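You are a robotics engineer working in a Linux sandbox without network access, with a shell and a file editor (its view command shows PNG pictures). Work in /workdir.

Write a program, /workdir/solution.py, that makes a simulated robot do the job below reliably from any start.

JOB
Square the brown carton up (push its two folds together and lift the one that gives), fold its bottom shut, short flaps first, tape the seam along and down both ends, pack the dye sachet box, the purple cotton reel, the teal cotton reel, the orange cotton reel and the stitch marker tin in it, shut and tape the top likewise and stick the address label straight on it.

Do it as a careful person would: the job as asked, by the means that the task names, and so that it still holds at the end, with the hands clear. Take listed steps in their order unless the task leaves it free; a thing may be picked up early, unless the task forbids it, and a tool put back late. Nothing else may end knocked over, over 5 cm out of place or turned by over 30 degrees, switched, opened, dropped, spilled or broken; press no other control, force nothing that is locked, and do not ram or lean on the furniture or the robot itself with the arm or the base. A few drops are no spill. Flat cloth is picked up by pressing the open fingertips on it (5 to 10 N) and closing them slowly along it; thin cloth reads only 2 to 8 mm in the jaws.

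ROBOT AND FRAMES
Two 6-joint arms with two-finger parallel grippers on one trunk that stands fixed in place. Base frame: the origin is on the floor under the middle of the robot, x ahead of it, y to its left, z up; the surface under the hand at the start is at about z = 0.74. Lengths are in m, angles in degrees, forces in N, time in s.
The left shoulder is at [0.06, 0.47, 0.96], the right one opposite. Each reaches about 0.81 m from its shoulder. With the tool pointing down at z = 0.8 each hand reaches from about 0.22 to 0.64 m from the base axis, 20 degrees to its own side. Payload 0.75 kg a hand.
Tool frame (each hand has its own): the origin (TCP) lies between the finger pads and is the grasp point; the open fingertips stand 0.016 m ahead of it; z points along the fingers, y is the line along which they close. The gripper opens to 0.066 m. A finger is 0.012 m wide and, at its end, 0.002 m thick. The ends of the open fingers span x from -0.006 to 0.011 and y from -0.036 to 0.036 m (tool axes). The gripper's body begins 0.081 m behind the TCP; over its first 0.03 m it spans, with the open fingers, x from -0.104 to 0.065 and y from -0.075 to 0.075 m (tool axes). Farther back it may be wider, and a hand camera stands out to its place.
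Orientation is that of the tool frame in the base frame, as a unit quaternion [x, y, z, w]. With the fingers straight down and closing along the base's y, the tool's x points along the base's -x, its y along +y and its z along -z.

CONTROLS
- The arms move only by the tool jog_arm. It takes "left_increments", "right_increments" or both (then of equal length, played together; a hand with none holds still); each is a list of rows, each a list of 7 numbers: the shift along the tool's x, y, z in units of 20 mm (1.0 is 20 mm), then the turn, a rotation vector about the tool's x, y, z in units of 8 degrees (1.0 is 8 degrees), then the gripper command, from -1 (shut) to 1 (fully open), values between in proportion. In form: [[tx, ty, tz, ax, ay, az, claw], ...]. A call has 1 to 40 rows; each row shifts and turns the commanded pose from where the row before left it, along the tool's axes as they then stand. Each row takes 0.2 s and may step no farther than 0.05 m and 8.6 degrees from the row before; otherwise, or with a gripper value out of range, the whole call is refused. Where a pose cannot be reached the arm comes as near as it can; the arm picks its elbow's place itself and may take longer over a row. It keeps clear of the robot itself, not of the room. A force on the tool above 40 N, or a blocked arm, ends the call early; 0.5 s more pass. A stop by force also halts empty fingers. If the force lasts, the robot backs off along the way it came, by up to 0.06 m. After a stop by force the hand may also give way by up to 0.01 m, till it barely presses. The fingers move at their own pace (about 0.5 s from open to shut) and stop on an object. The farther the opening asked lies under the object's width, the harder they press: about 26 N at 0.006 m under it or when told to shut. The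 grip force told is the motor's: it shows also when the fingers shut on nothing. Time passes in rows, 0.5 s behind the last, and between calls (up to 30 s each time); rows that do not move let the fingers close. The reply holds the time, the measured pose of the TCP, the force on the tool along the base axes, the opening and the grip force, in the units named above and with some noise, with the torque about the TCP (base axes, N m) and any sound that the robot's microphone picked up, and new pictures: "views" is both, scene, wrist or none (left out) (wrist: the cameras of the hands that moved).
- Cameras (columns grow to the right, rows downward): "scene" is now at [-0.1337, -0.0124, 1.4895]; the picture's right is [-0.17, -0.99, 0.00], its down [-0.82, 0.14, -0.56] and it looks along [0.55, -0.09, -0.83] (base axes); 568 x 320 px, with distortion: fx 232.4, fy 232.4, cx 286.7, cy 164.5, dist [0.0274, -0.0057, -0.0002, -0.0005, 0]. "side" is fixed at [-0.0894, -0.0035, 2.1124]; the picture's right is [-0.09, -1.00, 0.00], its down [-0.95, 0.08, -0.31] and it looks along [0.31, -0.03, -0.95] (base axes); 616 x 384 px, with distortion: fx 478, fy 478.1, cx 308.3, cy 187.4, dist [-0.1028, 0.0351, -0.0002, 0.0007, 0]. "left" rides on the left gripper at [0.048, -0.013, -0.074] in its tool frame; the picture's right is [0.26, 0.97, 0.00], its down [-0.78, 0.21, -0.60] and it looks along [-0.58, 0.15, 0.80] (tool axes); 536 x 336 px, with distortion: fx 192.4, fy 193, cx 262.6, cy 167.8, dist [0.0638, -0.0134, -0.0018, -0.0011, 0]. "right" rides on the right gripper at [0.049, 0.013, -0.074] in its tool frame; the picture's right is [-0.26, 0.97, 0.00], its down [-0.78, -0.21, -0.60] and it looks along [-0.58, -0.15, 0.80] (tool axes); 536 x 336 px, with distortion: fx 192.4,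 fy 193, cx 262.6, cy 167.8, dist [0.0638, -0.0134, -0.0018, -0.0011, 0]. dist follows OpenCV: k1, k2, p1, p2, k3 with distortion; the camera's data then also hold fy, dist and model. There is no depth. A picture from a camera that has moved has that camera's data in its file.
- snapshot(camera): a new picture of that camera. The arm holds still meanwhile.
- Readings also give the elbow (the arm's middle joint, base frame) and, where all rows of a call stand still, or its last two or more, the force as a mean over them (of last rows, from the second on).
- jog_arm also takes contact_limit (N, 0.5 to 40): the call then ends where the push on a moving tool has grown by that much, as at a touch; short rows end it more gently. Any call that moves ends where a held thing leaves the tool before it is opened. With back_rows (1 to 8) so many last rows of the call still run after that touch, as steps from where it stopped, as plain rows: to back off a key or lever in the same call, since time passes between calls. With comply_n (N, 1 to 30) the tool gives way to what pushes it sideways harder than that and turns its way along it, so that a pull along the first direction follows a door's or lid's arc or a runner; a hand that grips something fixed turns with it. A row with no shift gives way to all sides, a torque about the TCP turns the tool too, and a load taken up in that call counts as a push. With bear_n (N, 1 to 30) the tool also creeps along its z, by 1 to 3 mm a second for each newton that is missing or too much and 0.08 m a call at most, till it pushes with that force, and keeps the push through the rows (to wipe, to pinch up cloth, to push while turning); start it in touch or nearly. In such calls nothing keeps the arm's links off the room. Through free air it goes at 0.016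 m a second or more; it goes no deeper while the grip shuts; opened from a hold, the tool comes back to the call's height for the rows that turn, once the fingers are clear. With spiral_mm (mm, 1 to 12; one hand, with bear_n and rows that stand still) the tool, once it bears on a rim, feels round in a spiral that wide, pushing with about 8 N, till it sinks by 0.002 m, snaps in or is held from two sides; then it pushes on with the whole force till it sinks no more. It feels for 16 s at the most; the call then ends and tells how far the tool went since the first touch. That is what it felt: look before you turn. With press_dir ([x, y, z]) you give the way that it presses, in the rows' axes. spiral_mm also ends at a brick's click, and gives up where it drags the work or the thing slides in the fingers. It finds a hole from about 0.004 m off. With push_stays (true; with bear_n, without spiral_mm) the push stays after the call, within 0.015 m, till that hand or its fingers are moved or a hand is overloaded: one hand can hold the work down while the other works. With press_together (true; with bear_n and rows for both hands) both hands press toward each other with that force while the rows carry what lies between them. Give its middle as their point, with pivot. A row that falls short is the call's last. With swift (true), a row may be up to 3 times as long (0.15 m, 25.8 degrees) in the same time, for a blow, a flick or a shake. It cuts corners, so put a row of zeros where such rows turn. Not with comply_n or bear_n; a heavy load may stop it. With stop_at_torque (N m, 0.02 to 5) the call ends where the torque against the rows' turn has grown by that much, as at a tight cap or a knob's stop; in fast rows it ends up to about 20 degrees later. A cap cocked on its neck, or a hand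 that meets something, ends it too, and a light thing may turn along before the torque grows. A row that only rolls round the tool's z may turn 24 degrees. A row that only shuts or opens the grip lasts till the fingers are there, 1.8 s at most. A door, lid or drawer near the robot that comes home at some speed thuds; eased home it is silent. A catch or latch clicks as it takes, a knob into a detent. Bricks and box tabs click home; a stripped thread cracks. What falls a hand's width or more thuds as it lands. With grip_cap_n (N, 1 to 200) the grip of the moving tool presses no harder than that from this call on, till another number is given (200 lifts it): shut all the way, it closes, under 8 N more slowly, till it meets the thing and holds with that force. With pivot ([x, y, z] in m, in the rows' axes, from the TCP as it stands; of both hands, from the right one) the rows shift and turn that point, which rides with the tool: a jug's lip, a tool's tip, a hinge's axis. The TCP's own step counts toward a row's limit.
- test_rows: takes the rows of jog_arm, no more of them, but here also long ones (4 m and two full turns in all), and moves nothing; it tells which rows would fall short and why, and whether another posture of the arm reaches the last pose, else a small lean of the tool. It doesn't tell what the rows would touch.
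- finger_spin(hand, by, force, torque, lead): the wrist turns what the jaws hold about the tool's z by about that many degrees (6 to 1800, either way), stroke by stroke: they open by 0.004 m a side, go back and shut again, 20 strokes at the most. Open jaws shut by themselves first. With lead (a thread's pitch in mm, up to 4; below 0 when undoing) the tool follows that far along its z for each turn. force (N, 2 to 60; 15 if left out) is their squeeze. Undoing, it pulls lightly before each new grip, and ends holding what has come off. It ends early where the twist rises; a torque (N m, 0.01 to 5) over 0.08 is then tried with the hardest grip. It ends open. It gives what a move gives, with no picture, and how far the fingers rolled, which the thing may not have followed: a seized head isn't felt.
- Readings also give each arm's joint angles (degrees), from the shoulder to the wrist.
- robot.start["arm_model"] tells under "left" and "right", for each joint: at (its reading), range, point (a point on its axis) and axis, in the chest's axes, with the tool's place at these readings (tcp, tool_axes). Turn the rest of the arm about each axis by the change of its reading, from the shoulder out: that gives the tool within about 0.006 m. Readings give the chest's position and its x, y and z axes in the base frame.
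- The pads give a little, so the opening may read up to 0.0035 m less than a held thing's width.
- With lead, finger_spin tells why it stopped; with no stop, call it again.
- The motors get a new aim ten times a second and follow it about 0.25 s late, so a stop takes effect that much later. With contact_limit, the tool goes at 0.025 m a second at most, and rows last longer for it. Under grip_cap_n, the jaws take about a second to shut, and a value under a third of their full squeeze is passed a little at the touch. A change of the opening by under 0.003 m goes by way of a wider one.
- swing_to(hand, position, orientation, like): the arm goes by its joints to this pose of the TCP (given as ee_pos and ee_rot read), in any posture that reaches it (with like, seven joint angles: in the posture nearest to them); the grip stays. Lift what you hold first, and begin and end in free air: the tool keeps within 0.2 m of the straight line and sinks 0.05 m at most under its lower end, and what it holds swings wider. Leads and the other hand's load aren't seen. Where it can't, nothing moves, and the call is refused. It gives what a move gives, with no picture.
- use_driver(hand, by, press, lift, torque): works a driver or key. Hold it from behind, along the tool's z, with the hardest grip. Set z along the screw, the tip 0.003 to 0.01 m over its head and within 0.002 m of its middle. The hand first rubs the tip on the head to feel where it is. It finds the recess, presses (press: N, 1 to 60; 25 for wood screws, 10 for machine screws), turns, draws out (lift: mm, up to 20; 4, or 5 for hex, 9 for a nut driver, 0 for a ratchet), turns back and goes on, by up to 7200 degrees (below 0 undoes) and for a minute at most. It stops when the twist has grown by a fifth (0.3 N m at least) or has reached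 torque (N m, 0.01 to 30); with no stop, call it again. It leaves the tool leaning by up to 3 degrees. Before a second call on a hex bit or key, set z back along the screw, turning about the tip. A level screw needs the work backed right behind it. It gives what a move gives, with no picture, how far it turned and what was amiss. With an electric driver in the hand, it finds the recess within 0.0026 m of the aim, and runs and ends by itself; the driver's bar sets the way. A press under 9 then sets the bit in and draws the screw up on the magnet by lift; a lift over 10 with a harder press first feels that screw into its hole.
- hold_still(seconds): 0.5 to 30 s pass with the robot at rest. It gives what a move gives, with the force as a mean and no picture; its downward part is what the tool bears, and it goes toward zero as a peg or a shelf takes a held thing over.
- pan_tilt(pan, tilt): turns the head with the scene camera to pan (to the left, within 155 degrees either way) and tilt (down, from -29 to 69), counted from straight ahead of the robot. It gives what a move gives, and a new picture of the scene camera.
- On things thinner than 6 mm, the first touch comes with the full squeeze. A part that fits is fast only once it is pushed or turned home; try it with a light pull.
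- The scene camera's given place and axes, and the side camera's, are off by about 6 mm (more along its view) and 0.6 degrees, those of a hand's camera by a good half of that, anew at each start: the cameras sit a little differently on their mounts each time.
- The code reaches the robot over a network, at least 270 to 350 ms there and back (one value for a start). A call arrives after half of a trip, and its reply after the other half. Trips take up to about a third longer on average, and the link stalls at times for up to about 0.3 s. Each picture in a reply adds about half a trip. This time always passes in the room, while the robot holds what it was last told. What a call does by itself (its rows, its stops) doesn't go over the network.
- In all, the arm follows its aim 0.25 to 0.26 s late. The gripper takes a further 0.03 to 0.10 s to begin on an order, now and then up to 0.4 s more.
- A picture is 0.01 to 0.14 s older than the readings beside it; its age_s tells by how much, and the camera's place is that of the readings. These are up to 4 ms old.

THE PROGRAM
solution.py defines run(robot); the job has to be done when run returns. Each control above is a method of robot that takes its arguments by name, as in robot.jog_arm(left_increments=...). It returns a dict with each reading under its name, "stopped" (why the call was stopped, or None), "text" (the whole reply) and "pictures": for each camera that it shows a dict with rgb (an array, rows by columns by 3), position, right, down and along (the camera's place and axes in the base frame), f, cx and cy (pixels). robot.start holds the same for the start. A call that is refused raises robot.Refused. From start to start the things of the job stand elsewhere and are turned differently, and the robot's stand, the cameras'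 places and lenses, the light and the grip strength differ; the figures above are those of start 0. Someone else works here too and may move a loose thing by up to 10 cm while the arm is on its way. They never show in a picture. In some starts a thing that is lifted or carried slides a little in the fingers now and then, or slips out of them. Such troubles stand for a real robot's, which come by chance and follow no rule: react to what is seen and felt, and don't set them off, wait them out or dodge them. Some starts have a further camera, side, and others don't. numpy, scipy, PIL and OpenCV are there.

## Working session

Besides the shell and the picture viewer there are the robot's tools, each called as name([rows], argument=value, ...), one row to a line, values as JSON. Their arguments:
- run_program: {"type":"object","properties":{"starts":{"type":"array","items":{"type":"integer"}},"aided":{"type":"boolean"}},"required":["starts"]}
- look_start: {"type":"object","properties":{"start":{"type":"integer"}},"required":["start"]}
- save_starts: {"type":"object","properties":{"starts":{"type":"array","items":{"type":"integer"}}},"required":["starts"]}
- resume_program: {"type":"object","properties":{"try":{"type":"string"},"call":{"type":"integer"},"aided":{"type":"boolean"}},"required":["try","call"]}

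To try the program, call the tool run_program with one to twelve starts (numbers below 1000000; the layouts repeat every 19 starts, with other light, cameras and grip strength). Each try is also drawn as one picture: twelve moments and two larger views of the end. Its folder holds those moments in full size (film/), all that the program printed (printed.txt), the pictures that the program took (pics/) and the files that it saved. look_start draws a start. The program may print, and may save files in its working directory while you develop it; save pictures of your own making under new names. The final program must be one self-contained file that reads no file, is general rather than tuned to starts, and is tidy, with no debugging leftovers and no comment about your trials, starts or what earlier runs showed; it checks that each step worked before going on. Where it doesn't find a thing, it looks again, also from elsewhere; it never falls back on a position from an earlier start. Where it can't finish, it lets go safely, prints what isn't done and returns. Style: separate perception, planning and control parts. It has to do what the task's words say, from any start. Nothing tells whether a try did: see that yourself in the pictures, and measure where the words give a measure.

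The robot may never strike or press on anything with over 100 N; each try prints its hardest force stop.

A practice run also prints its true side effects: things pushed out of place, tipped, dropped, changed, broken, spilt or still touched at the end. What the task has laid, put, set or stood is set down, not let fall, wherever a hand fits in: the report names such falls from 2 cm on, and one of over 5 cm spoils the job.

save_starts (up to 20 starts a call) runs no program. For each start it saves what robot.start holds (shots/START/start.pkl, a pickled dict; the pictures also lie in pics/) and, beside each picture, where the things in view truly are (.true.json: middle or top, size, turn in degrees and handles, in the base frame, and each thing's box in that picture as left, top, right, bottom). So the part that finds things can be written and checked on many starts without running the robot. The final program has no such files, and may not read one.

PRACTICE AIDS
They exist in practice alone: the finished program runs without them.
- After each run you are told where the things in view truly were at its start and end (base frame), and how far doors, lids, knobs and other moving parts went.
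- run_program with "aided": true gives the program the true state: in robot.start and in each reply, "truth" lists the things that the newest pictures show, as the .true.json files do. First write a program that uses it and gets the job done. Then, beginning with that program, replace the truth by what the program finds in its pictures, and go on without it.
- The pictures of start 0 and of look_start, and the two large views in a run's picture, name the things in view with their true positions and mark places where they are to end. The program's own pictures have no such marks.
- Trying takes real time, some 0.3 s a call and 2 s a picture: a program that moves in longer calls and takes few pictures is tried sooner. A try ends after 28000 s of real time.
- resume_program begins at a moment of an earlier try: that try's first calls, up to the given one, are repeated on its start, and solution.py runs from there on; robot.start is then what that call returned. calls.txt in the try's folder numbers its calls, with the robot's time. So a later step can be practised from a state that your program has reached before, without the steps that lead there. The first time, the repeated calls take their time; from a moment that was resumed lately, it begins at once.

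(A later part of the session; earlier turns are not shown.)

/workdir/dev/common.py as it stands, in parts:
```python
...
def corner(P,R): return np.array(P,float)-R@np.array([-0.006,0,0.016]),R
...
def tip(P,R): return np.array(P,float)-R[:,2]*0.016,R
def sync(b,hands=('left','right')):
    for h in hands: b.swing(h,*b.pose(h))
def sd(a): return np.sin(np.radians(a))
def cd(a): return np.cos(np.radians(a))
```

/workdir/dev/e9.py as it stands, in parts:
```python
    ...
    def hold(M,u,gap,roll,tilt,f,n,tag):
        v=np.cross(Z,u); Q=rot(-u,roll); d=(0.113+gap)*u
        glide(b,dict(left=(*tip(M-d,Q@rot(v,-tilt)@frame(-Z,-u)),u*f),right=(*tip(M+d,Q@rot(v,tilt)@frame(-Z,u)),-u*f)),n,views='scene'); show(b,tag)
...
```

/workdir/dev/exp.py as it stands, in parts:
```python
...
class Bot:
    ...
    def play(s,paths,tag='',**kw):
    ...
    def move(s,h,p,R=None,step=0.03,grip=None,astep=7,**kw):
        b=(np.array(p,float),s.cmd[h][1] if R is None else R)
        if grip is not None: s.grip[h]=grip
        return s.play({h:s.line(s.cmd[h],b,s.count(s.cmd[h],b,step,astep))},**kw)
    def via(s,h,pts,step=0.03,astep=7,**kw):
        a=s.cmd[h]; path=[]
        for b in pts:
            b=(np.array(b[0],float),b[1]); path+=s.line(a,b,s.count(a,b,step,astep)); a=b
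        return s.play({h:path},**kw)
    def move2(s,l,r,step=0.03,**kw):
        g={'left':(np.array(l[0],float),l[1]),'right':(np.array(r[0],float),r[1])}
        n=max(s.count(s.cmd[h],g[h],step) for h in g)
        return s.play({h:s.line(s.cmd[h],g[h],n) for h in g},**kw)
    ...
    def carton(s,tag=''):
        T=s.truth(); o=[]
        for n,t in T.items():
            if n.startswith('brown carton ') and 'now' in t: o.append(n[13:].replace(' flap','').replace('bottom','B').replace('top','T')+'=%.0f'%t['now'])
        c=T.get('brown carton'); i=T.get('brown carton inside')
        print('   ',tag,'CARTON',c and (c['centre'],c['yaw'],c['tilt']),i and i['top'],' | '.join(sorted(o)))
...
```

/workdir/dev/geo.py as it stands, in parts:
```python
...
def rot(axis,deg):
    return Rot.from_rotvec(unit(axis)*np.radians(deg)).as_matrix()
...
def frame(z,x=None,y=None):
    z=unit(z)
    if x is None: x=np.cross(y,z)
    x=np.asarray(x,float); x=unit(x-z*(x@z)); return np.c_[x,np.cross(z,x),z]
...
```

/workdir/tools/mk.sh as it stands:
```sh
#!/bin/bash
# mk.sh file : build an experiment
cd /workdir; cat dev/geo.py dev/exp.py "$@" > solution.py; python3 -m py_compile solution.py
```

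```bash
cd /workdir && ls && ls dev tools
```

```text
__pycache__
dev
pics
runs
shots
solution.py
start0
tools
view
dev:
base0.py
common.py
e1.py
e10.py
e2.py
e3.py
e4.py
e5.py
e6.py
e7.py
e8.py
e9.py
exp.py
geo.py

tools:
an1.py
an2.py
an3.py
last.py
lay.py
mk.sh
mont.py
ortho.py
ov.py
up.py
```

```bash
cd /workdir && cat dev/geo.py dev/exp.py dev/common.py dev/e10.py
```

```text
import numpy as np, json, pickle, time
import cv2
from scipy.spatial.transform import Rotation as Rot, Slerp
np.set_printoptions(precision=4,suppress=True,linewidth=200)
X,Y,Z=np.eye(3)
def unit(v):
    v=np.asarray(v,float); return v/np.linalg.norm(v)
def rot(axis,deg):
    return Rot.from_rotvec(unit(axis)*np.radians(deg)).as_matrix()
def rotvec(R):
    return np.degrees(Rot.from_matrix(R).as_rotvec())
def frame(z,x=None,y=None):
    z=unit(z)
    if x is None: x=np.cross(y,z)
    x=np.asarray(x,float); x=unit(x-z*(x@z)); return np.c_[x,np.cross(z,x),z]
DOWN=frame(-Z,-X)
SHOULDER={'left':np.array([0.06,0.47,0.96]),'right':np.array([0.06,-0.47,0.96])}
SIGN={'left':-1.0,'right':1.0}
UPPER,FORE,HAND=np.hypot(0.3,0.06),0.3,0.2
KINK=np.degrees(np.arctan2(0.06,0.3))
QLO=np.array([-175,-104,2,-175,-105,-175.]);QHI=np.array([175,70,178,175,126,175.])
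TOOL0=np.c_[-Z,Y,X]
def chain(h,q):
    s=SIGN[h]
    R1=rot(Z,s*q[0]); p0=SHOULDER[h]
    el=p0+R1@rot(Y,q[1]+KINK)@Z*UPPER
    R3=R1@rot(Y,q[1]+q[2]-90); w=el+R3@X*FORE
    R4=R3@rot(X,s*q[3]); R5=R4@rot(Y,q[4]); R6=R5@rot(X,s*q[5])
    axes=np.array([s*Z,R1@Y,R1@Y,s*R3@X,R4@Y,s*R5@X]); pts=np.array([p0,p0,el,w,w,w])
    return w+R6@X*HAND,R6@TOOL0,axes,pts
def fk(h,q): return chain(h,q)[:2]
def jac(h,q):
    p,R,a,o=chain(h,q); return np.r_[np.cross(a,p-o).T,a.T]
def ik_all(h,p,R):
    s=SIGN[h]; w=p-R[:,2]*HAND-SHOULDER[h]
    d=np.linalg.norm(w); r=np.hypot(w[0],w[1])
    c=(UPPER**2+d*d-FORE**2)/(2*UPPER*d); c2=(UPPER**2+FORE**2-d*d)/(2*UPPER*FORE)
    if abs(c)>1 or abs(c2)>1: return []
    q1=s*np.degrees(np.arctan2(w[1],w[0]))
    q2=np.degrees(np.arctan2(r,w[2])-np.arccos(c))-KINK
    q3=180-np.degrees(np.arccos(c2))+KINK
    M=(rot(Z,s*q1)@rot(Y,q2+q3-90)).T@R@TOOL0.T
    b=np.degrees(np.arccos(np.clip(M[0,0],-1,1)))
    a=np.degrees(np.arctan2(M[1,0],-M[2,0])); g=np.degrees(np.arctan2(M[0,1],M[0,2]))
    wrap=lambda t:(t+180)%360-180
    return [np.array([q1,q2,q3,s*a,b,s*g]),np.array([q1,q2,q3,wrap(s*a+180),-b,wrap(s*g+180)])]
def ik(h,p,R,near=None):
    sols=[q for q in ik_all(h,p,R) if np.all(q>=QLO) and np.all(q<=QHI)]
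    if not sols: return None
    if near is None: return min(sols,key=lambda q:abs(q[3]))
    return min(sols,key=lambda q:np.abs(q-near).sum())
def q6(a): return np.array(a,float)[[0,1,3,4,5,6]]
class Cam:
    def __init__(s,pic):
        s.pos=np.array(pic['position'],float)
        u,_,vt=np.linalg.svd(np.c_[pic['right'],pic['down'],pic['along']]); s.R=u@vt
        s.K=np.array([[pic['f'],0,pic['cx']],[0,pic.get('fy',pic['f']),pic['cy']],[0,0,1.]])
        s.dist=np.array(pic.get('dist',np.zeros(5)),float); s.rgb=pic.get('rgb')
    def project(s,P):
        P=np.asarray(P,float); c=(P-s.pos)@s.R; z=np.maximum(c[...,2],1e-3)
        x,y=c[...,0]/z,c[...,1]/z; r2=np.minimum(x*x+y*y,3.5); k1,k2,p1,p2,k3=s.dist
        f=1+r2*(k1+r2*(k2+r2*k3))
        xd=x*f+2*p1*x*y+p2*(r2+2*x*x); yd=y*f+p1*(r2+2*y*y)+2*p2*x*y
        return np.stack([s.K[0,0]*xd+s.K[0,2],s.K[1,1]*yd+s.K[1,2]],-1)
    def rays(s,uv):
        uv=np.asarray(uv,float).reshape(-1,1,2)
        n=cv2.undistortPointsIter(uv,s.K,s.dist,None,None,(3,30,1e-8)).reshape(-1,2)
        return np.c_[n,np.ones(len(n))]@s.R.T
    def on_plane(s,uv,z):
        d=s.rays(uv); return s.pos+d*((z-s.pos[2])/d[:,2])[:,None]
SOFT=np.array([.74,.2,.2,.7,.3,4.])
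LAG=np.array([.15,.5,.5,.25,.25,.25])
class Bot:
    def __init__(s,robot):
        s.r=robot; s.last=robot.start; s.log=[]
        s.grip={h:2*s.last[h+'_opening']/0.066-1 if s.last[h+'_grasp_force']<3 else -1.0 for h in('left','right')}
        s.grip={h:float(np.clip(g,-1,1)) for h,g in s.grip.items()}
        s.cmd={h:s.pose(h) for h in('left','right')}
        s.sent=dict(s.cmd); s.force={h:np.zeros(3) for h in s.cmd}; s.lead={h:np.zeros(6) for h in s.cmd}; s.qd={h:s.q(h) for h in s.cmd}
        s.rec('start',{})
    def rec(s,name,kw):
        r={k:v for k,v in s.last.items() if k not in('pictures',)}
        s.log.append(dict(name=name,kw=kw,r=r,cmd={h:(c[0].copy(),c[1].copy()) for h,c in s.cmd.items()},pics=s.last.get('pictures')))
    def save(s): pickle.dump(s.log,open('log.pkl','wb'))
    def pose(s,h):
        return np.array(s.last[h+'_ee_pos']),Rot.from_quat(s.last[h+'_ee_rot']).as_matrix()
    def q(s,h): return q6(s.last[h+'_joint angles'])
    def rows(s,h,poses):
        p0,R0=s.sent[h]; out=[]
        for w in poses:
            p,R=np.array(w[0],float),w[1]; s.cmd[h]=(p,R)
            q=ik(h,p,R,s.qd[h])
            if q is not None:
                s.lead[h]=np.clip(s.lead[h]+2*(q-s.qd[h]),-LAG,LAG); s.qd[h]=q
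                F=np.zeros(6); f=w[3] if len(w)>3 else s.force[h]; F[:len(f)]=f
                p,R=fk(h,q+s.lead[h]+SOFT*(jac(h,q).T@F))
            if len(w)>2 and w[2] is not None: s.grip[h]=w[2]
            out.append([float(v) for v in list(R0.T@(p-p0)/0.02)+list(rotvec(R0.T@R)/8)+[s.grip[h]]]); p0,R0=p,R
        s.sent[h]=(p0,R0); return out
    def play(s,paths,tag='',**kw):
        n=max(len(v) for v in paths.values())
        paths={h:list(v)+[v[-1]]*(n-len(v)) for h,v in paths.items()}
        for h,v in paths.items():
            bad=[i for i,w in enumerate(v) if ik(h,np.array(w[0],float),w[1]) is None]
            if bad: print('UNREACHABLE',h,bad,v[bad[0]][0])
        for i in range(0,n,40):
            k=dict(kw)
            if i+40<n: k.pop('views',None)
            a={h+'_increments':s.rows(h,v[i:i+40]) for h,v in paths.items()}
            s.last=s.r.jog_arm(**a,**k); s.rec('jog',dict(a,**k))
            if s.last['stopped']: break
        for h in paths: s.report(h,tag)
        if s.last['stopped']:
            print('  STOP',s.last['stopped'])
            for h in paths: s.cmd[h]=s.sent[h]=s.pose(h); s.lead[h]*=0; s.qd[h]=s.q(h)
        for l in s.last['text'].split('\n'):
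            if not any(l.startswith(k) for k in('time_s','left_','right_','chest','head','left joints','right joints','stopped','stops so')): print('  TEXT',l[:300])
        return s.last
    def report(s,h,tag=''):
        p,R=s.cmd[h]; q,Q=s.pose(h)
        print(f"{len(s.log)-1} {tag} t={s.last['time_s']} {h[0]} at {q} e {np.round((q-p)*1000,1)} r {np.round(rotvec(Q@R.T),1)} F {s.last[h+'_wrist_force']}"+(f" o {s.last[h+'_opening']} g {s.last[h+'_grasp_force']}" if s.grip[h]<1 else ''))
    def line(s,a,b,n):
        rv=rotvec(a[1].T@b[1])
        return [(a[0]+(np.array(b[0])-a[0])*t,a[1]@Rot.from_rotvec(np.radians(rv)*t).as_matrix()) for t in np.arange(1,n+1)/n]
    def count(s,a,b,step,astep=7):
        return int(max(1,np.ceil(np.linalg.norm(np.array(b[0])-a[0])/step),np.ceil(np.linalg.norm(rotvec(a[1].T@b[1]))/astep)))
    def move(s,h,p,R=None,step=0.03,grip=None,astep=7,**kw):
        b=(np.array(p,float),s.cmd[h][1] if R is None else R)
        if grip is not None: s.grip[h]=grip
        return s.play({h:s.line(s.cmd[h],b,s.count(s.cmd[h],b,step,astep))},**kw)
    def via(s,h,pts,step=0.03,astep=7,**kw):
        a=s.cmd[h]; path=[]
        for b in pts:
            b=(np.array(b[0],float),b[1]); path+=s.line(a,b,s.count(a,b,step,astep)); a=b
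        return s.play({h:path},**kw)
    def move2(s,l,r,step=0.03,**kw):
        g={'left':(np.array(l[0],float),l[1]),'right':(np.array(r[0],float),r[1])}
        n=max(s.count(s.cmd[h],g[h],step) for h in g)
        return s.play({h:s.line(s.cmd[h],g[h],n) for h in g},**kw)
    def push(s,n=4,**kw):
        F={h:np.array(kw.pop(h),float) for h in('left','right') if h in kw}
        paths={h:[(*s.cmd[h],None,s.force[h]+(F[h]-s.force[h])*t) for t in np.arange(1,n+1)/n] for h in F}
        s.force.update(F); return s.play(paths,**kw)
    def jaw(s,h,g,n=3,**kw):
        s.grip[h]=g; return s.play({h:[s.cmd[h]]*n},**kw)
    def swing(s,h,p,R,**kw):
        s.last=s.r.swing_to(hand=h,position=[float(v) for v in p],orientation=[float(v) for v in Rot.from_matrix(R).as_quat()],**kw)
        s.cmd[h]=s.sent[h]=(np.array(p,float),R); s.lead[h]*=0; s.qd[h]=s.q(h); s.rec('swing',dict(hand=h)); s.report(h,'swing')
    def snap(s,c):
        r=s.r.snapshot(camera=c); s.last=dict(s.last,**r); s.rec('snap',{}); return r
    def head(s,pan,tilt):
        s.last=s.r.pan_tilt(pan=pan,tilt=tilt); s.rec('head',{})
    def truth(s):
        return {t['name']:t for t in s.last.get('truth',[])}
    def carton(s,tag=''):
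        T=s.truth(); o=[]
        for n,t in T.items():
            if n.startswith('brown carton ') and 'now' in t: o.append(n[13:].replace(' flap','').replace('bottom','B').replace('top','T')+'=%.0f'%t['now'])
        c=T.get('brown carton'); i=T.get('brown carton inside')
        print('   ',tag,'CARTON',c and (c['centre'],c['yaw'],c['tilt']),i and i['top'],' | '.join(sorted(o)))
_LOG=open("log.txt","w")
def print(*a):
    _LOG.write(" ".join(str(x) for x in a)+"\n"); _LOG.flush()
def tcp(tip,R): return np.array(tip,float)-R[:,2]*0.016
def run(robot):
    b=Bot(robot)
    try: go(b)
    finally: b.save()
def folds(b):
    T=b.truth(); i=T['brown carton inside']; a=np.radians(i['yaw'])
    u=np.array([np.cos(a),np.sin(a),0]); v=np.array([-u[1],u[0],0])
    p=np.array(T['brown carton']['centre']) if 'brown carton' in T else np.array(i['top'])+0.045*v
    p[2]=0.74
    return p-0.11*u,p+0.26*u,u,v
def ang(b):
    T=b.truth()
    for n in('left','right'):
        if f'brown carton {n} wall' in T: return T[f'brown carton {n} wall']['now']
    return 180-T['brown carton back wall']['now'] if 'brown carton back wall' in T else -1
def show(b,tag):
    T=b.truth(); print('   ',tag,'ang',ang(b),[(n[13:],T[n]['centre'],T[n].get('tilt')) for n in('brown carton','brown carton left wall','brown carton back wall') if n in T])
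def gun(b,tag=''):
    T=b.truth(); g=T.get('red tape gun'); print('   ',tag,'GUN',g and [g.get(k) for k in('centre','yaw','tilt','handles')]); return g
def others(b):
    for n,t in b.truth().items():
        if not any(k in n for k in('carton','reel','tin','dye','gun','feeder','leaflet','address')): print('    THING',t)
def gunframe(gamma,travel):
    t=unit(travel); g=np.cross(-Z,-t); e=-Z*np.cos(np.radians(gamma))-t*np.sin(np.radians(gamma)); return np.c_[e,np.cross(g,e),g]
ROLLER=np.array([0.139,-0.048,0])
def truegun(b):
    from scipy.optimize import least_squares
    g=b.truth().get('red tape gun')
    if not g: return None
    d=np.array(g['handles'][0])-g['centre']
    def res(x,G0):
        G=Rot.from_rotvec(x).as_matrix()@G0
        return np.r_[(G@[-0.0934,-0.017,0]-d)*1000,np.degrees(np.arccos(np.clip(G[2,2],-1,1)))-g['tilt'],((np.degrees(np.arctan2(G[1,0],G[0,0]))-g['yaw']+180)%360-180)*np.hypot(G[0,0],G[1,0])*0.5]
    G0=b.pose('right')[1]@b.Rg.T
    x=least_squares(res,np.zeros(3),args=(G0,)).x
    return np.array(g['centre']),Rot.from_rotvec(x).as_matrix()@G0
def diag(t): return np.sqrt(0.22**2+0.15**2+2*0.22*0.15*np.cos(np.radians(t)))
def corner(P,R): return np.array(P,float)-R@np.array([-0.006,0,0.016]),R
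def glide(b,goals,n,**kw):
    paths={}
    for h,(p,R,F) in goals.items():
        F0=b.force[h]; F=np.array(F,float)
        paths[h]=[(*w,None,F0+(F-F0)*(i+1)/n) for i,w in enumerate(b.line(b.cmd[h],(p,R),n))]; b.force[h]=F
    return b.play(paths,**kw)
def tip(P,R): return np.array(P,float)-R[:,2]*0.016,R
def sync(b,hands=('left','right')):
    for h in hands: b.swing(h,*b.pose(h))
def sd(a): return np.sin(np.radians(a))
def cd(a): return np.cos(np.radians(a))
def go(b):
    sync(b)
    M=np.array([0.386,-0.045,0.917]); u=-Y; v=X
    def short(s,a,r,tilt,off=0.004):
        R=rot(v,s*tilt)@frame(-Z,s*u)
        return corner(M+s*u*(0.111-r*sd(a)+off*cd(a))+Z*(r*cd(a)+off*sd(a)),R)
    def both(pts,tag,**kw):
        P={}
        for h,s in(('left',-1),('right',1)):
            a=b.cmd[h]; path=[]
            for w in pts:
                n=max(b.count(a,short(1,*w),9) and w[-1] and 0,1)
            P[h]=[short(s,*w) for w in pts]
        b.play(P,views='scene',**kw); b.carton(tag)
    b.move2(short(-1,0,0.05,55,0.04),short(1,0,0.05,55,0.04))
    b.move2(short(-1,0,0.05,55,0.01),short(1,0,0.05,55,0.01))
    tl=lambda a:55-30*min(a,110)/110
    prev=0
    for peak in (60,100,130):
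        b.move2(short(-1,prev,0.05,tl(prev)),short(1,prev,0.05,tl(prev)))
        both([(a,0.05,tl(a),0.004) for a in np.arange(prev,peak+1,10)],f'peak{peak}')
        prev=peak-60
        both([(a,0.05,tl(a),0.004) for a in np.arange(peak,prev-1,-10)],'rel')
    b.move2(*[(b.cmd[h][0]+Z*0.08+s*u*0.05,b.cmd[h][1]) for h,s in(('left',-1),('right',1))],views='scene'); b.carton('up')
    def long(s,a,r,off=0.012):
        R=frame(-Z*0.8-s*u,s*u-Z*0.8)
        return tip(M+s*u*0.01+s*v*(0.076-r*sd(a)+off*cd(a))+Z*(r*cd(a)+0.004*sd(a)),R)
    b.grip={'left':-1,'right':-1}
    b.move2(long(-1,0,0.13,0.04),long(1,0,0.13,0.04))
    b.move2(long(-1,0,0.055,0.03),long(1,0,0.055,0.03),views='scene')
    for lo,hi in((0,40),(50,90)):
        b.play({h:[long(s,a,0.055) for a in np.arange(lo,hi+1,10)] for h,s in(('left',-1),('right',1))},views='scene'); b.carton(f'long{hi}')
    b.move2(*[(b.cmd[h][0]+Z*0.10+s*u*0.08,b.cmd[h][1]) for h,s in(('left',-1),('right',1))],views='scene'); b.carton('up')
    b.last=b.r.hold_still(seconds=10); b.snap('side'); b.carton('later')
```

resume_program(try="020_start15", call=29, aided=true)

```text
start 15: the program ran to its end; ended at 111 s after 21 calls; force stops 1, the hardest at 40 N; side effects: none; picture: runs/021_start15/film.png
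truly, at the start (base frame, m): brown carton middle [0.442, -0.045, 0.742], turned -90.0 degrees; dye sachet box middle [0.449, 0.183, 0.755], turned 10.0 degrees; brown carton inside top [0.397, -0.045, 0.818], turned -90.0 degrees; purple cotton reel middle [0.362, 0.306, 0.761], turned -159.0 degrees; teal cotton reel middle [0.337, 0.23, 0.761], turned -80.0 degrees; orange cotton reel middle [0.479, 0.308, 0.761], turned -128.0 degrees; stitch marker tin middle [0.38, 0.399, 0.753], turned 77.0 degrees; address label middle [0.562, 0.23, 0.815], turned -90.0 degrees; brown carton left bottom flap middle [0.357, -0.01, 0.748], turned to 0.0 degrees (shut 90.0, open 0.0); brown carton front bottom flap middle [0.353, -0.045, 0.742], turned to 0.0 degrees (shut 90.0, open 0.0); brown carton left wall middle [0.442, -0.01, 0.748], turned to 2.0 degrees (shut 90.0, open 0.0); brown carton back bottom flap middle [0.353, -0.195, 0.751], turned to 0.0 degrees (shut 90.0, open 0.0); brown carton left top flap middle [0.527, -0.01, 0.748], turned to 0.0 degrees (shut 90.0, open 0.0); brown carton back wall middle [0.442, -0.195, 0.751], turned to 178.0 degrees (shut 90.0, open 0.0); brown carton front top flap middle [0.531, -0.045, 0.742], turned to 0.0 degrees (shut 90.0, open 0.0); brown carton back top flap middle [0.531, -0.195, 0.751], turned to 0.0 degrees (shut 90.0, open 0.0)
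truly, at the end (base frame, m): brown carton middle [0.323, -0.043, 0.866], turned -115.0 degrees; dye sachet box middle [0.448, 0.206, 0.755], turned 10.0 degrees; brown carton inside top [0.392, -0.076, 0.911], turned -115.0 degrees; purple cotton reel middle [0.362, 0.306, 0.761], turned -159.0 degrees; teal cotton reel middle [0.337, 0.23, 0.761], turned -80.0 degrees; orange cotton reel middle [0.479, 0.308, 0.761], turned -128.0 degrees; stitch marker tin middle [0.38, 0.399, 0.753], turned 77.0 degrees; address label middle [0.562, 0.23, 0.815], turned -90.0 degrees; brown carton back bottom flap middle [0.461, -0.108, 0.955], turned to 1.4 degrees (shut 90.0, open 0.0); brown carton front bottom flap middle [0.327, -0.045, 0.955], turned to 6.9 degrees (shut 90.0, open 0.0); brown carton left bottom flap middle [0.425, -0.007, 0.927], turned to 68.1 degrees (shut 90.0, open 0.0); brown carton right bottom flap middle [0.36, -0.145, 0.928], turned to 67.2 degrees (shut 90.0, open 0.0); brown carton back wall middle [0.462, -0.109, 0.866], turned to 90.1 degrees (shut 90.0, open 0.0); brown carton left wall middle [0.44, 0.025, 0.866], turned to 89.9 degrees (shut 90.0, open 0.0); brown carton right wall middle [0.345, -0.177, 0.866], turned to 89.9 degrees (shut 90.0, open 0.0); brown carton back top flap middle [0.461, -0.108, 0.778], turned to 1.1 degrees (shut 90.0, open 0.0)
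truly, parts that move: brown carton left bottom flap turns from 90 (shut) to 0 (open) degrees: 0 at the start, 0 to 120.2 on the way, 68.1 at the end; brown carton front bottom flap turns from 90 (shut) to 0 (open) degrees: 0 at the start, -0.1 to 20.6 on the way, 6.9 at the end; brown carton left wall turns from 90 (shut) to 0 (open) degrees: 2 at the start, 2 to 92.2 on the way, 89.9 at the end; brown carton back bottom flap turns from 90 (shut) to 0 (open) degrees: 0 at the start, -14.3 to 7.1 on the way, 1.4 at the end; brown carton left top flap turns from 90 (shut) to 0 (open) degrees: 0 at the start, 0 to 0 on the way, 0 at the end; brown carton back wall turns from 90 (shut) to 0 (open) degrees: 178 at the start, 87.8 to 178 on the way, 90.1 at the end; brown carton front top flap turns from 90 (shut) to 0 (open) degrees: 0 at the start, 0 to 0 on the way, 0 at the end; brown carton back top flap turns from 90 (shut) to 0 (open) degrees: 0 at the start, -0.2 to 1.2 on the way, 1.1 at the end
```

```bash
cd /workdir && python3 tools/last.py - 1 100 scene,side
```

```text
/workdir/runs/021_start15
1 swing t=62.7 l at [0.3985 0.12   0.8663] e [-0.8  0.2 -2.1] r [ 0.2  0.2 -0. ] F [0.0, -0.8, 3.0] o 0.0659 g 0.2
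2 swing t=63.8 r at [ 0.403  -0.2199  0.8703] e [-0.4 -0.1 -1.5] r [-0.   0.2  0.1] F [0.0, -0.6, 3.0] o 0.0659 g 0.0
3  t=67.5 l at [0.3854 0.1227 0.9629] e [-0.6  0.2 -8.4] r [0.8 0.4 0.1] F [9.0, -4.4, -2.5] o 0.0659 g 0.1
3  t=67.5 r at [ 0.3834 -0.2143  0.9613] e [ -2.6  -1.8 -10. ] r [-0.6  1.2  0.1] F [9.1, 2.6, -3.0] o 0.0659 g 0.1
4  t=68.8 l at [0.3833 0.094  0.9631] e [-2.7  1.5 -8.2] r [ 1.   0.8 -0.2] F [-6.4, 5.2, 1.0] o 0.0659 g 0.1
4  t=68.8 r at [ 0.384  -0.1837  0.964 ] e [-2.  -1.2 -7.3] r [-0.5  1.1  0. ] F [-6.1, -3.5, 1.0] o 0.0659 g 0.0
5  t=69.8 l at [0.3835 0.0888 0.963 ] e [-2.5  2.3 -8.3] r [ 1.   0.8 -0.2] F [-8.0, 5.1, 1.2] o 0.0659 g 0.0
5  t=69.8 r at [ 0.3851 -0.1785  0.9642] e [-0.9 -2.  -7.1] r [-0.6  1.1 -0.2] F [-7.5, -3.6, 1.7] o 0.0659 g 0.0
6  t=72.0 l at [0.3936 0.0463 0.9518] e [ 7.6  6.9 -2.4] r [-0.  -0.2  0.9] F [-6.1, 8.9, 4.4] o 0.0659 g 0.1
6  t=72.0 r at [ 0.3925 -0.1365  0.9513] e [ 6.5 -7.1 -2.9] r [-0.1  0.5 -1.6] F [-8.0, -9.5, 5.3] o 0.0659 g 0.1
    peak60 CARTON ([0.317, -0.046, 0.866], -89.0, 90) [0.394, -0.045, 0.911] back B=0 | back wall=89 | front B=0 | left B=51 | left wall=91 | right B=57 | right T=-0 | right wall=91
7  t=74.6 l at [0.3853 0.0874 0.9579] e [ -0.7   0.9 -13.4] r [ 1.2  1.3 -0. ] F [8.7, -5.5, -3.1] o 0.0659 g 0.1
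7  t=74.6 r at [ 0.3836 -0.178   0.9603] e [ -2.4  -1.5 -11. ] r [-0.7  1.3  0.2] F [9.7, 4.4, -3.6] o 0.0659 g 0.1
    rel CARTON ([0.313, -0.045, 0.866], -89.0, 90) [0.389, -0.044, 0.911] back B=0 | front B=0 | left B=24 | left T=0 | left wall=90 | right B=28 | right T=-0 | right wall=90
8  t=75.8 l at [0.385  0.0872 0.9581] e [ -1.    0.7 -13.2] r [ 1.1  1.3 -0.1] F [8.1, -5.4, -3.2] o 0.0659 g 0.1
8  t=75.8 r at [ 0.3834 -0.1781  0.9604] e [ -2.6  -1.6 -10.9] r [-0.8  1.2  0.2] F [7.8, 3.6, -3.0] o 0.0659 g 0.2
9  t=78.9 l at [0.3843 0.0271 0.9213] e [-1.7 -1.7 -2.3] r [-0.  -0.2 -0.4] F [-5.9, 6.4, 5.3] o 0.0659 g 0.0
9  t=78.9 r at [ 0.3884 -0.12    0.9259] e [ 2.4 -1.2  2.3] r [ 0.3  0.4 -1.1] F [-7.9, -7.5, 10.2] o 0.0659 g 0.1
    peak100 CARTON ([0.318, -0.041, 0.866], -89.0, 90) [0.395, -0.04, 0.911] back B=0 | back wall=92 | front B=0 | left B=108 | left wall=88 | right B=110 | right T=-0 | right wall=88
10  t=81.3 l at [0.3854 0.0551 0.9494] e [ -0.6   2.7 -15.8] r [ 1.5  0.9 -0. ] F [8.8, -7.5, -0.9] o 0.0659 g 0.0
10  t=81.3 r at [ 0.3846 -0.1433  0.9534] e [ -1.4  -0.9 -11.8] r [-1.3  1.   0.1] F [8.0, 5.5, -2.0] o 0.0659 g 0.1
    rel CARTON ([0.317, -0.04, 0.866], -89.0, 90) [0.394, -0.039, 0.911] back B=0 | back wall=93 | front B=-0 | left B=57 | left wall=87 | right B=58 | right T=-0 | right wall=87
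11  t=82.5 l at [0.3847 0.0554 0.9494] e [ -1.3   3.  -15.8] r [1.4 1.  0. ] F [9.2, -8.0, -1.6] o 0.0659 g 0.1
11  t=82.5 r at [ 0.3842 -0.1434  0.9536] e [ -1.8  -1.  -11.6] r [-1.3  1.1 -0. ] F [8.6, 6.1, -3.2] o 0.0659 g 0.0
12  t=85.3 l at [0.3877 0.0317 0.9135] e [ 1.7 -5.6 13.6] r [-1.9  0.1  1.8] F [2.2, -4.0, 18.9] o 0.0659 g 0.0
12  t=85.3 r at [ 0.3898 -0.1238  0.9171] e [ 3.8  3.5 17.2] r [ 2.3  0.4 -4. ] F [-0.8, -1.8, 29.5] o 0.0659 g 0.2
    peak130 CARTON ([0.297, -0.039, 0.863], -89.0, 89) [0.373, -0.038, 0.909] back B=-14 | back wall=93 | front B=21 | left B=120 | left wall=87 | right B=123 | right T=-0 | right wall=87
13  t=87.7 l at [0.3815 0.0341 0.9336] e [ -4.5  -0.5 -13.7] r [ 1.4  0.8 -0.7] F [8.8, -9.4, 0.0] o 0.0659 g 0.0
13  t=87.7 r at [ 0.3822 -0.124   0.9373] e [ -3.8   0.6 -10. ] r [-0.7  0.8  0.2] F [8.8, 7.3, -0.4] o 0.0659 g 0.1
    rel CARTON ([0.309, -0.039, 0.866], -89.0, 90) [0.386, -0.038, 0.911] back B=-3 | back wall=92 | front B=7 | left B=91 | left wall=88 | right B=90 | right T=-0 | right wall=88
14  t=89.5 l at [0.3867 0.0853 1.0141] e [  0.7   0.7 -13.2] r [ 1.3  1.3 -0.1] F [0.9, -1.3, -5.4] o 0.0659 g 0.0
14  t=89.5 r at [ 0.3851 -0.1745  1.017 ] e [ -0.9   0.1 -10.3] r [-1.1  1.2 -0.2] F [0.7, 0.9, -5.0] o 0.0659 g 0.1
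    up CARTON ([0.31, -0.04, 0.866], -90.0, 90) [0.387, -0.04, 0.911] back B=-3 | back wall=92 | front B=7 | left B=87 | left wall=88 | right B=67 | right T=-0 | right wall=88
15  t=91.8 l at [ 0.2682 -0.0221  1.0417] e [ -1.8   0.4 -15.3] r [ 1.6  1.3 -0. ] F [6.6, -9.4, 0.8] o 0.0 g 20.4
15  t=91.8 r at [ 0.5018 -0.0668  1.0445] e [ -0.2   0.7 -12.5] r [-1.   1.2 -0.1] F [-12.6, -6.8, -3.7] o 0.0 g 20.4
16  t=93.3 l at [ 0.2787 -0.0203  0.9709] e [ -1.3   2.2 -11.1] r [ 1.1  0.8 -0.1] F [-0.9, 0.6, 3.6] o 0.0 g 20.2
16  t=93.3 r at [ 0.4914 -0.07    0.9674] e [ -0.6  -2.5 -14.6] r [-1.   0.9 -0.3] F [-5.0, -2.4, 1.4] o 0.0 g 20.3
17  t=95.3 l at [ 0.3097 -0.0313  0.9693] e [-26.5  -8.8  -2.4] r [ 0.5  0.2 -3.5] F [-17.7, 16.1, 8.5] o 0.0 g 20.6
17  t=95.3 r at [ 0.4733 -0.1023  0.962 ] e [ 37.5 -34.8  -9.7] r [-0.6  1.3 -6.6] F [23.1, -1.7, 1.7] o 0.0 g 20.5
    long40 CARTON ([0.315, -0.042, 0.866], -107.0, 90) [0.389, -0.064, 0.911] back B=7 | back T=-0 | back wall=90 | front B=7 | left B=68 | left wall=90 | right B=67 | right wall=90
18  t=97.1 l at [ 0.3201 -0.0401  0.9665] e [-44.9 -17.6  35.5] r [-1.3 -1.2 -5.5] F [4.7, -5.5, 0.9] o 0.0 g 0.1
18  t=97.1 r at [ 0.48   -0.1246  0.9644] e [ 73.  -57.1  33.4] r [  1.1   1.2 -12.4] F [-8.0, -4.0, -1.2] o 0.0 g 20.8
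  STOP stopped in row 5 (left hand): the force on the tool passed its limit at 40 N (the readings are from after the stop); the commanded pose is now the measured one
    long90 CARTON ([0.326, -0.047, 0.866], -114.0, 90) [0.396, -0.078, 0.911] back B=4 | back T=1 | back wall=90 | front B=7 | left B=68 | left wall=90 | right B=67 | right wall=90
19  t=99.1 l at [0.3194 0.0432 1.0631] e [-0.7  3.3 -3.4] r [0.3 0.6 0.4] F [6.3, -7.7, -1.1] o 0.0 g 0.0
19  t=99.1 r at [ 0.4811 -0.1994  1.0583] e [ 1.1  5.2 -6.1] r [-0.   0.7  1. ] F [2.3, 0.7, -5.2] o 0.0 g 20.2
    up CARTON ([0.323, -0.043, 0.866], -115.0, 90) [0.392, -0.076, 0.911] back B=1 | back T=1 | back wall=90 | front B=7 | left B=68 | left wall=90 | right B=67 | right wall=90
    later CARTON ([0.323, -0.043, 0.866], -115.0, 90) [0.392, -0.076, 0.911] back B=1 | back T=1 | back wall=90 | front B=7 | left B=68 | left wall=90 | right B=67 | right wall=90
```

View /workdir/view/a.png

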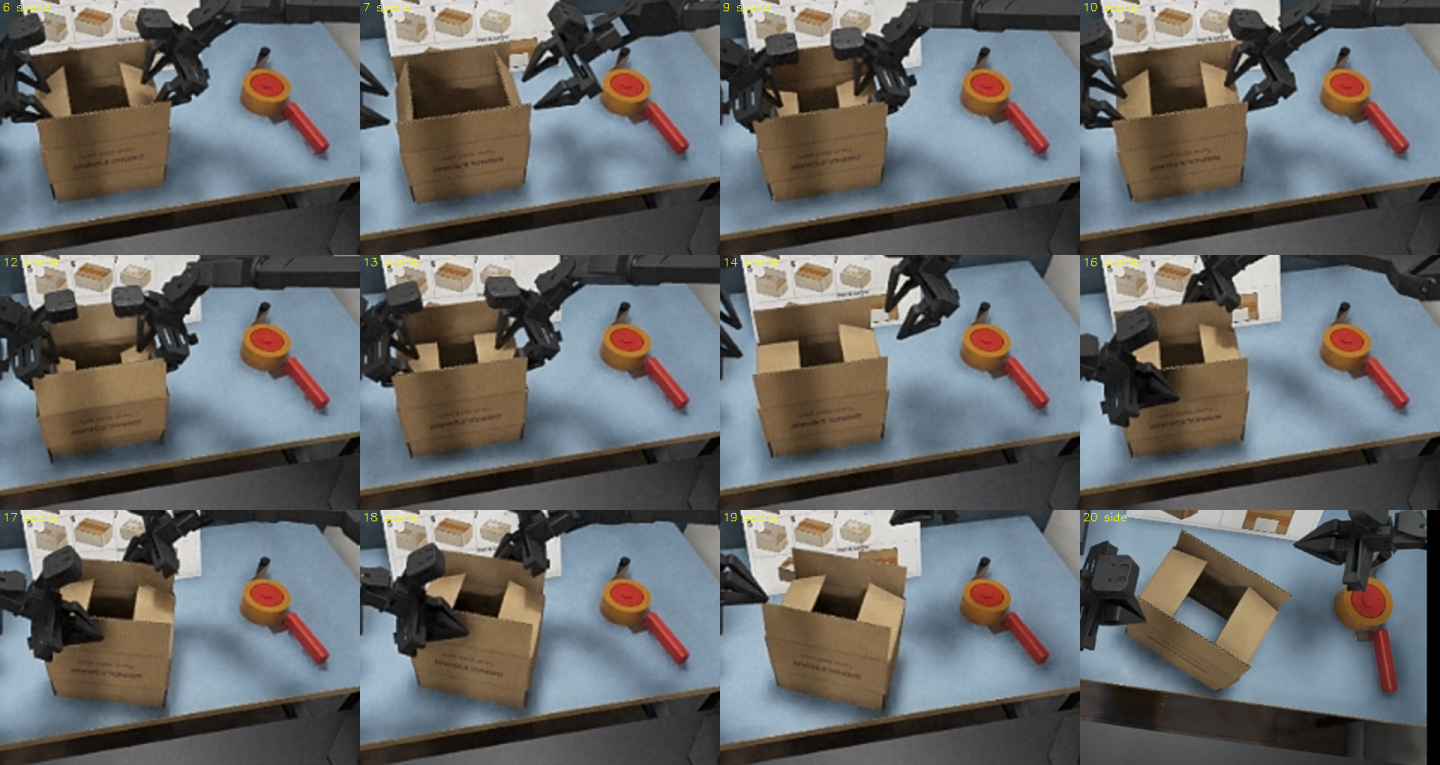

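```bash
cd /workdir
cat > dev/e11.py <<'E'
def go(b):
    sync(b)
    M=np.array([0.386,-0.045,0.917]); u=-Y; v=X
    HS=(('left',-1),('right',1))
    b.grip={'left':-1,'right':-1}
    def short(s,a,r,tilt,off=0.004):
        R=rot(v,s*tilt)@frame(-Z,s*u)
        return corner(M+s*u*(0.111-r*sd(a)+off*cd(a))+Z*(r*cd(a)+off*sd(a)+0.006),R)
    def both(pts,tag,**kw):
        b.play({h:[short(s,*w) for w in pts] for h,s in HS},views='scene',**kw); b.carton(tag)
    b.move2(short(-1,0,0.045,45,0.04),short(1,0,0.045,45,0.04))
    b.move2(short(-1,0,0.045,45,0.01),short(1,0,0.045,45,0.01))
    both([(a,0.045,45-a/6,0.004) for a in np.arange(0,101,10)],'100')
    b.move2(*[(b.cmd[h][0]+Z*0.08+s*u*0.05,b.cmd[h][1]) for h,s in HS],views='scene'); b.carton('up')
    for h,s in HS:
        home=b.cmd[h]
        for peak in ((140,170) if s>0 else (155,)):
            def deep(a,r=0.04,off=0.008):
                R=rot(v,s*max(-8,25-(a-90)*0.5))@frame(-Z,s*u)
                return tip(M+s*u*(0.111-r*sd(a)+off*cd(a))+Z*(r*cd(a)+off*sd(a)),R)
            o='left' if s>0 else 'right'
            b.move(o,M-s*u*0.2+Z*0.1)
            b.via(h,[(deep(60)[0]+Z*0.03,deep(60)[1]),deep(60)])
            b.play({h:[deep(a) for a in np.arange(60,peak+1,5)]},views='scene'); b.carton(f'peak{peak}')
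            b.play({h:[deep(a) for a in np.arange(peak,59,-10)]+[(deep(60)[0]+Z*0.03,deep(60)[1])]},views='scene'); b.carton('rel')
        b.move(h,*home)
E
tools/mk.sh dev/common.py dev/e11.py
```

```text
(no output)
```

resume_program(try="020_start15", call=29, aided=true)

```text
start 15: the program ran to its end; ended at 111 s after 20 calls; force stops 1, the hardest at 43 N; side effects: none; picture: runs/022_start15/film.png
truly, at the start (base frame, m): brown carton middle [0.442, -0.045, 0.742], turned -90.0 degrees; dye sachet box middle [0.449, 0.183, 0.755], turned 10.0 degrees; brown carton inside top [0.397, -0.045, 0.818], turned -90.0 degrees; purple cotton reel middle [0.362, 0.306, 0.761], turned -159.0 degrees; teal cotton reel middle [0.337, 0.23, 0.761], turned -80.0 degrees; orange cotton reel middle [0.479, 0.308, 0.761], turned -128.0 degrees; stitch marker tin middle [0.38, 0.399, 0.753], turned 77.0 degrees; address label middle [0.562, 0.23, 0.815], turned -90.0 degrees; brown carton left bottom flap middle [0.357, -0.01, 0.748], turned to 0.0 degrees (shut 90.0, open 0.0); brown carton front bottom flap middle [0.353, -0.045, 0.742], turned to 0.0 degrees (shut 90.0, open 0.0); brown carton left wall middle [0.442, -0.01, 0.748], turned to 2.0 degrees (shut 90.0, open 0.0); brown carton back bottom flap middle [0.353, -0.195, 0.751], turned to 0.0 degrees (shut 90.0, open 0.0); brown carton left top flap middle [0.527, -0.01, 0.748], turned to 0.0 degrees (shut 90.0, open 0.0); brown carton back wall middle [0.442, -0.195, 0.751], turned to 178.0 degrees (shut 90.0, open 0.0); brown carton front top flap middle [0.531, -0.045, 0.742], turned to 0.0 degrees (shut 90.0, open 0.0); brown carton back top flap middle [0.531, -0.195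, 0.751], turned to 0.0 degrees (shut 90.0, open 0.0)
truly, at the end (base frame, m): brown carton middle [0.317, -0.018, 0.866], turned -89.0 degrees; dye sachet box middle [0.448, 0.206, 0.755], turned 10.0 degrees; brown carton inside top [0.393, -0.017, 0.911], turned -89.0 degrees; purple cotton reel middle [0.362, 0.306, 0.761], turned -159.0 degrees; teal cotton reel middle [0.337, 0.23, 0.761], turned -80.0 degrees; orange cotton reel middle [0.479, 0.308, 0.761], turned -128.0 degrees; stitch marker tin middle [0.38, 0.399, 0.753], turned 77.0 degrees; address label middle [0.562, 0.23, 0.815], turned -90.0 degrees; brown carton left bottom flap middle [0.391, 0.055, 0.923], turned to 75.6 degrees (shut 90.0, open 0.0); brown carton left wall middle [0.392, 0.092, 0.866], turned to 87.6 degrees (shut 90.0, open 0.0); brown carton right bottom flap middle [0.396, -0.101, 0.935], turned to 54.8 degrees (shut 90.0, open 0.0); brown carton right wall middle [0.395, -0.132, 0.866], turned to 87.6 degrees (shut 90.0, open 0.0); brown carton front bottom flap middle [0.317, -0.018, 0.955], turned to 1.0 degrees (shut 90.0, open 0.0); brown carton back bottom flap middle [0.471, -0.022, 0.955], turned to -1.4 degrees (shut 90.0, open 0.0); brown carton left top flap middle [0.392, 0.092, 0.782], turned to 0.0 degrees (shut 90.0, open 0.0); brown carton back wall middle [0.47, -0.022, 0.866], turned to 92.4 degrees (shut 90.0, open 0.0)
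truly, parts that move: brown carton left bottom flap turns from 90 (shut) to 0 (open) degrees: 0 at the start, 0 to 139.6 on the way, 75.6 at the end; brown carton front bottom flap turns from 90 (shut) to 0 (open) degrees: 0 at the start, -1.5 to 1 on the way, 1 at the end; brown carton left wall turns from 90 (shut) to 0 (open) degrees: 2 at the start, 2 to 87.6 on the way, 87.6 at the end; brown carton back bottom flap turns from 90 (shut) to 0 (open) degrees: 0 at the start, -1.4 to 0 on the way, -1.4 at the end; brown carton left top flap turns from 90 (shut) to 0 (open) degrees: 0 at the start, 0 to 0 on the way, 0 at the end; brown carton back wall turns from 90 (shut) to 0 (open) degrees: 178 at the start, 92.4 to 178 on the way, 92.4 at the end; brown carton front top flap turns from 90 (shut) to 0 (open) degrees: 0 at the start, 0 to 1.4 on the way, 1.4 at the end; brown carton back top flap turns from 90 (shut) to 0 (open) degrees: 0 at the start, 0 to 0 on the way, 0 at the end
```

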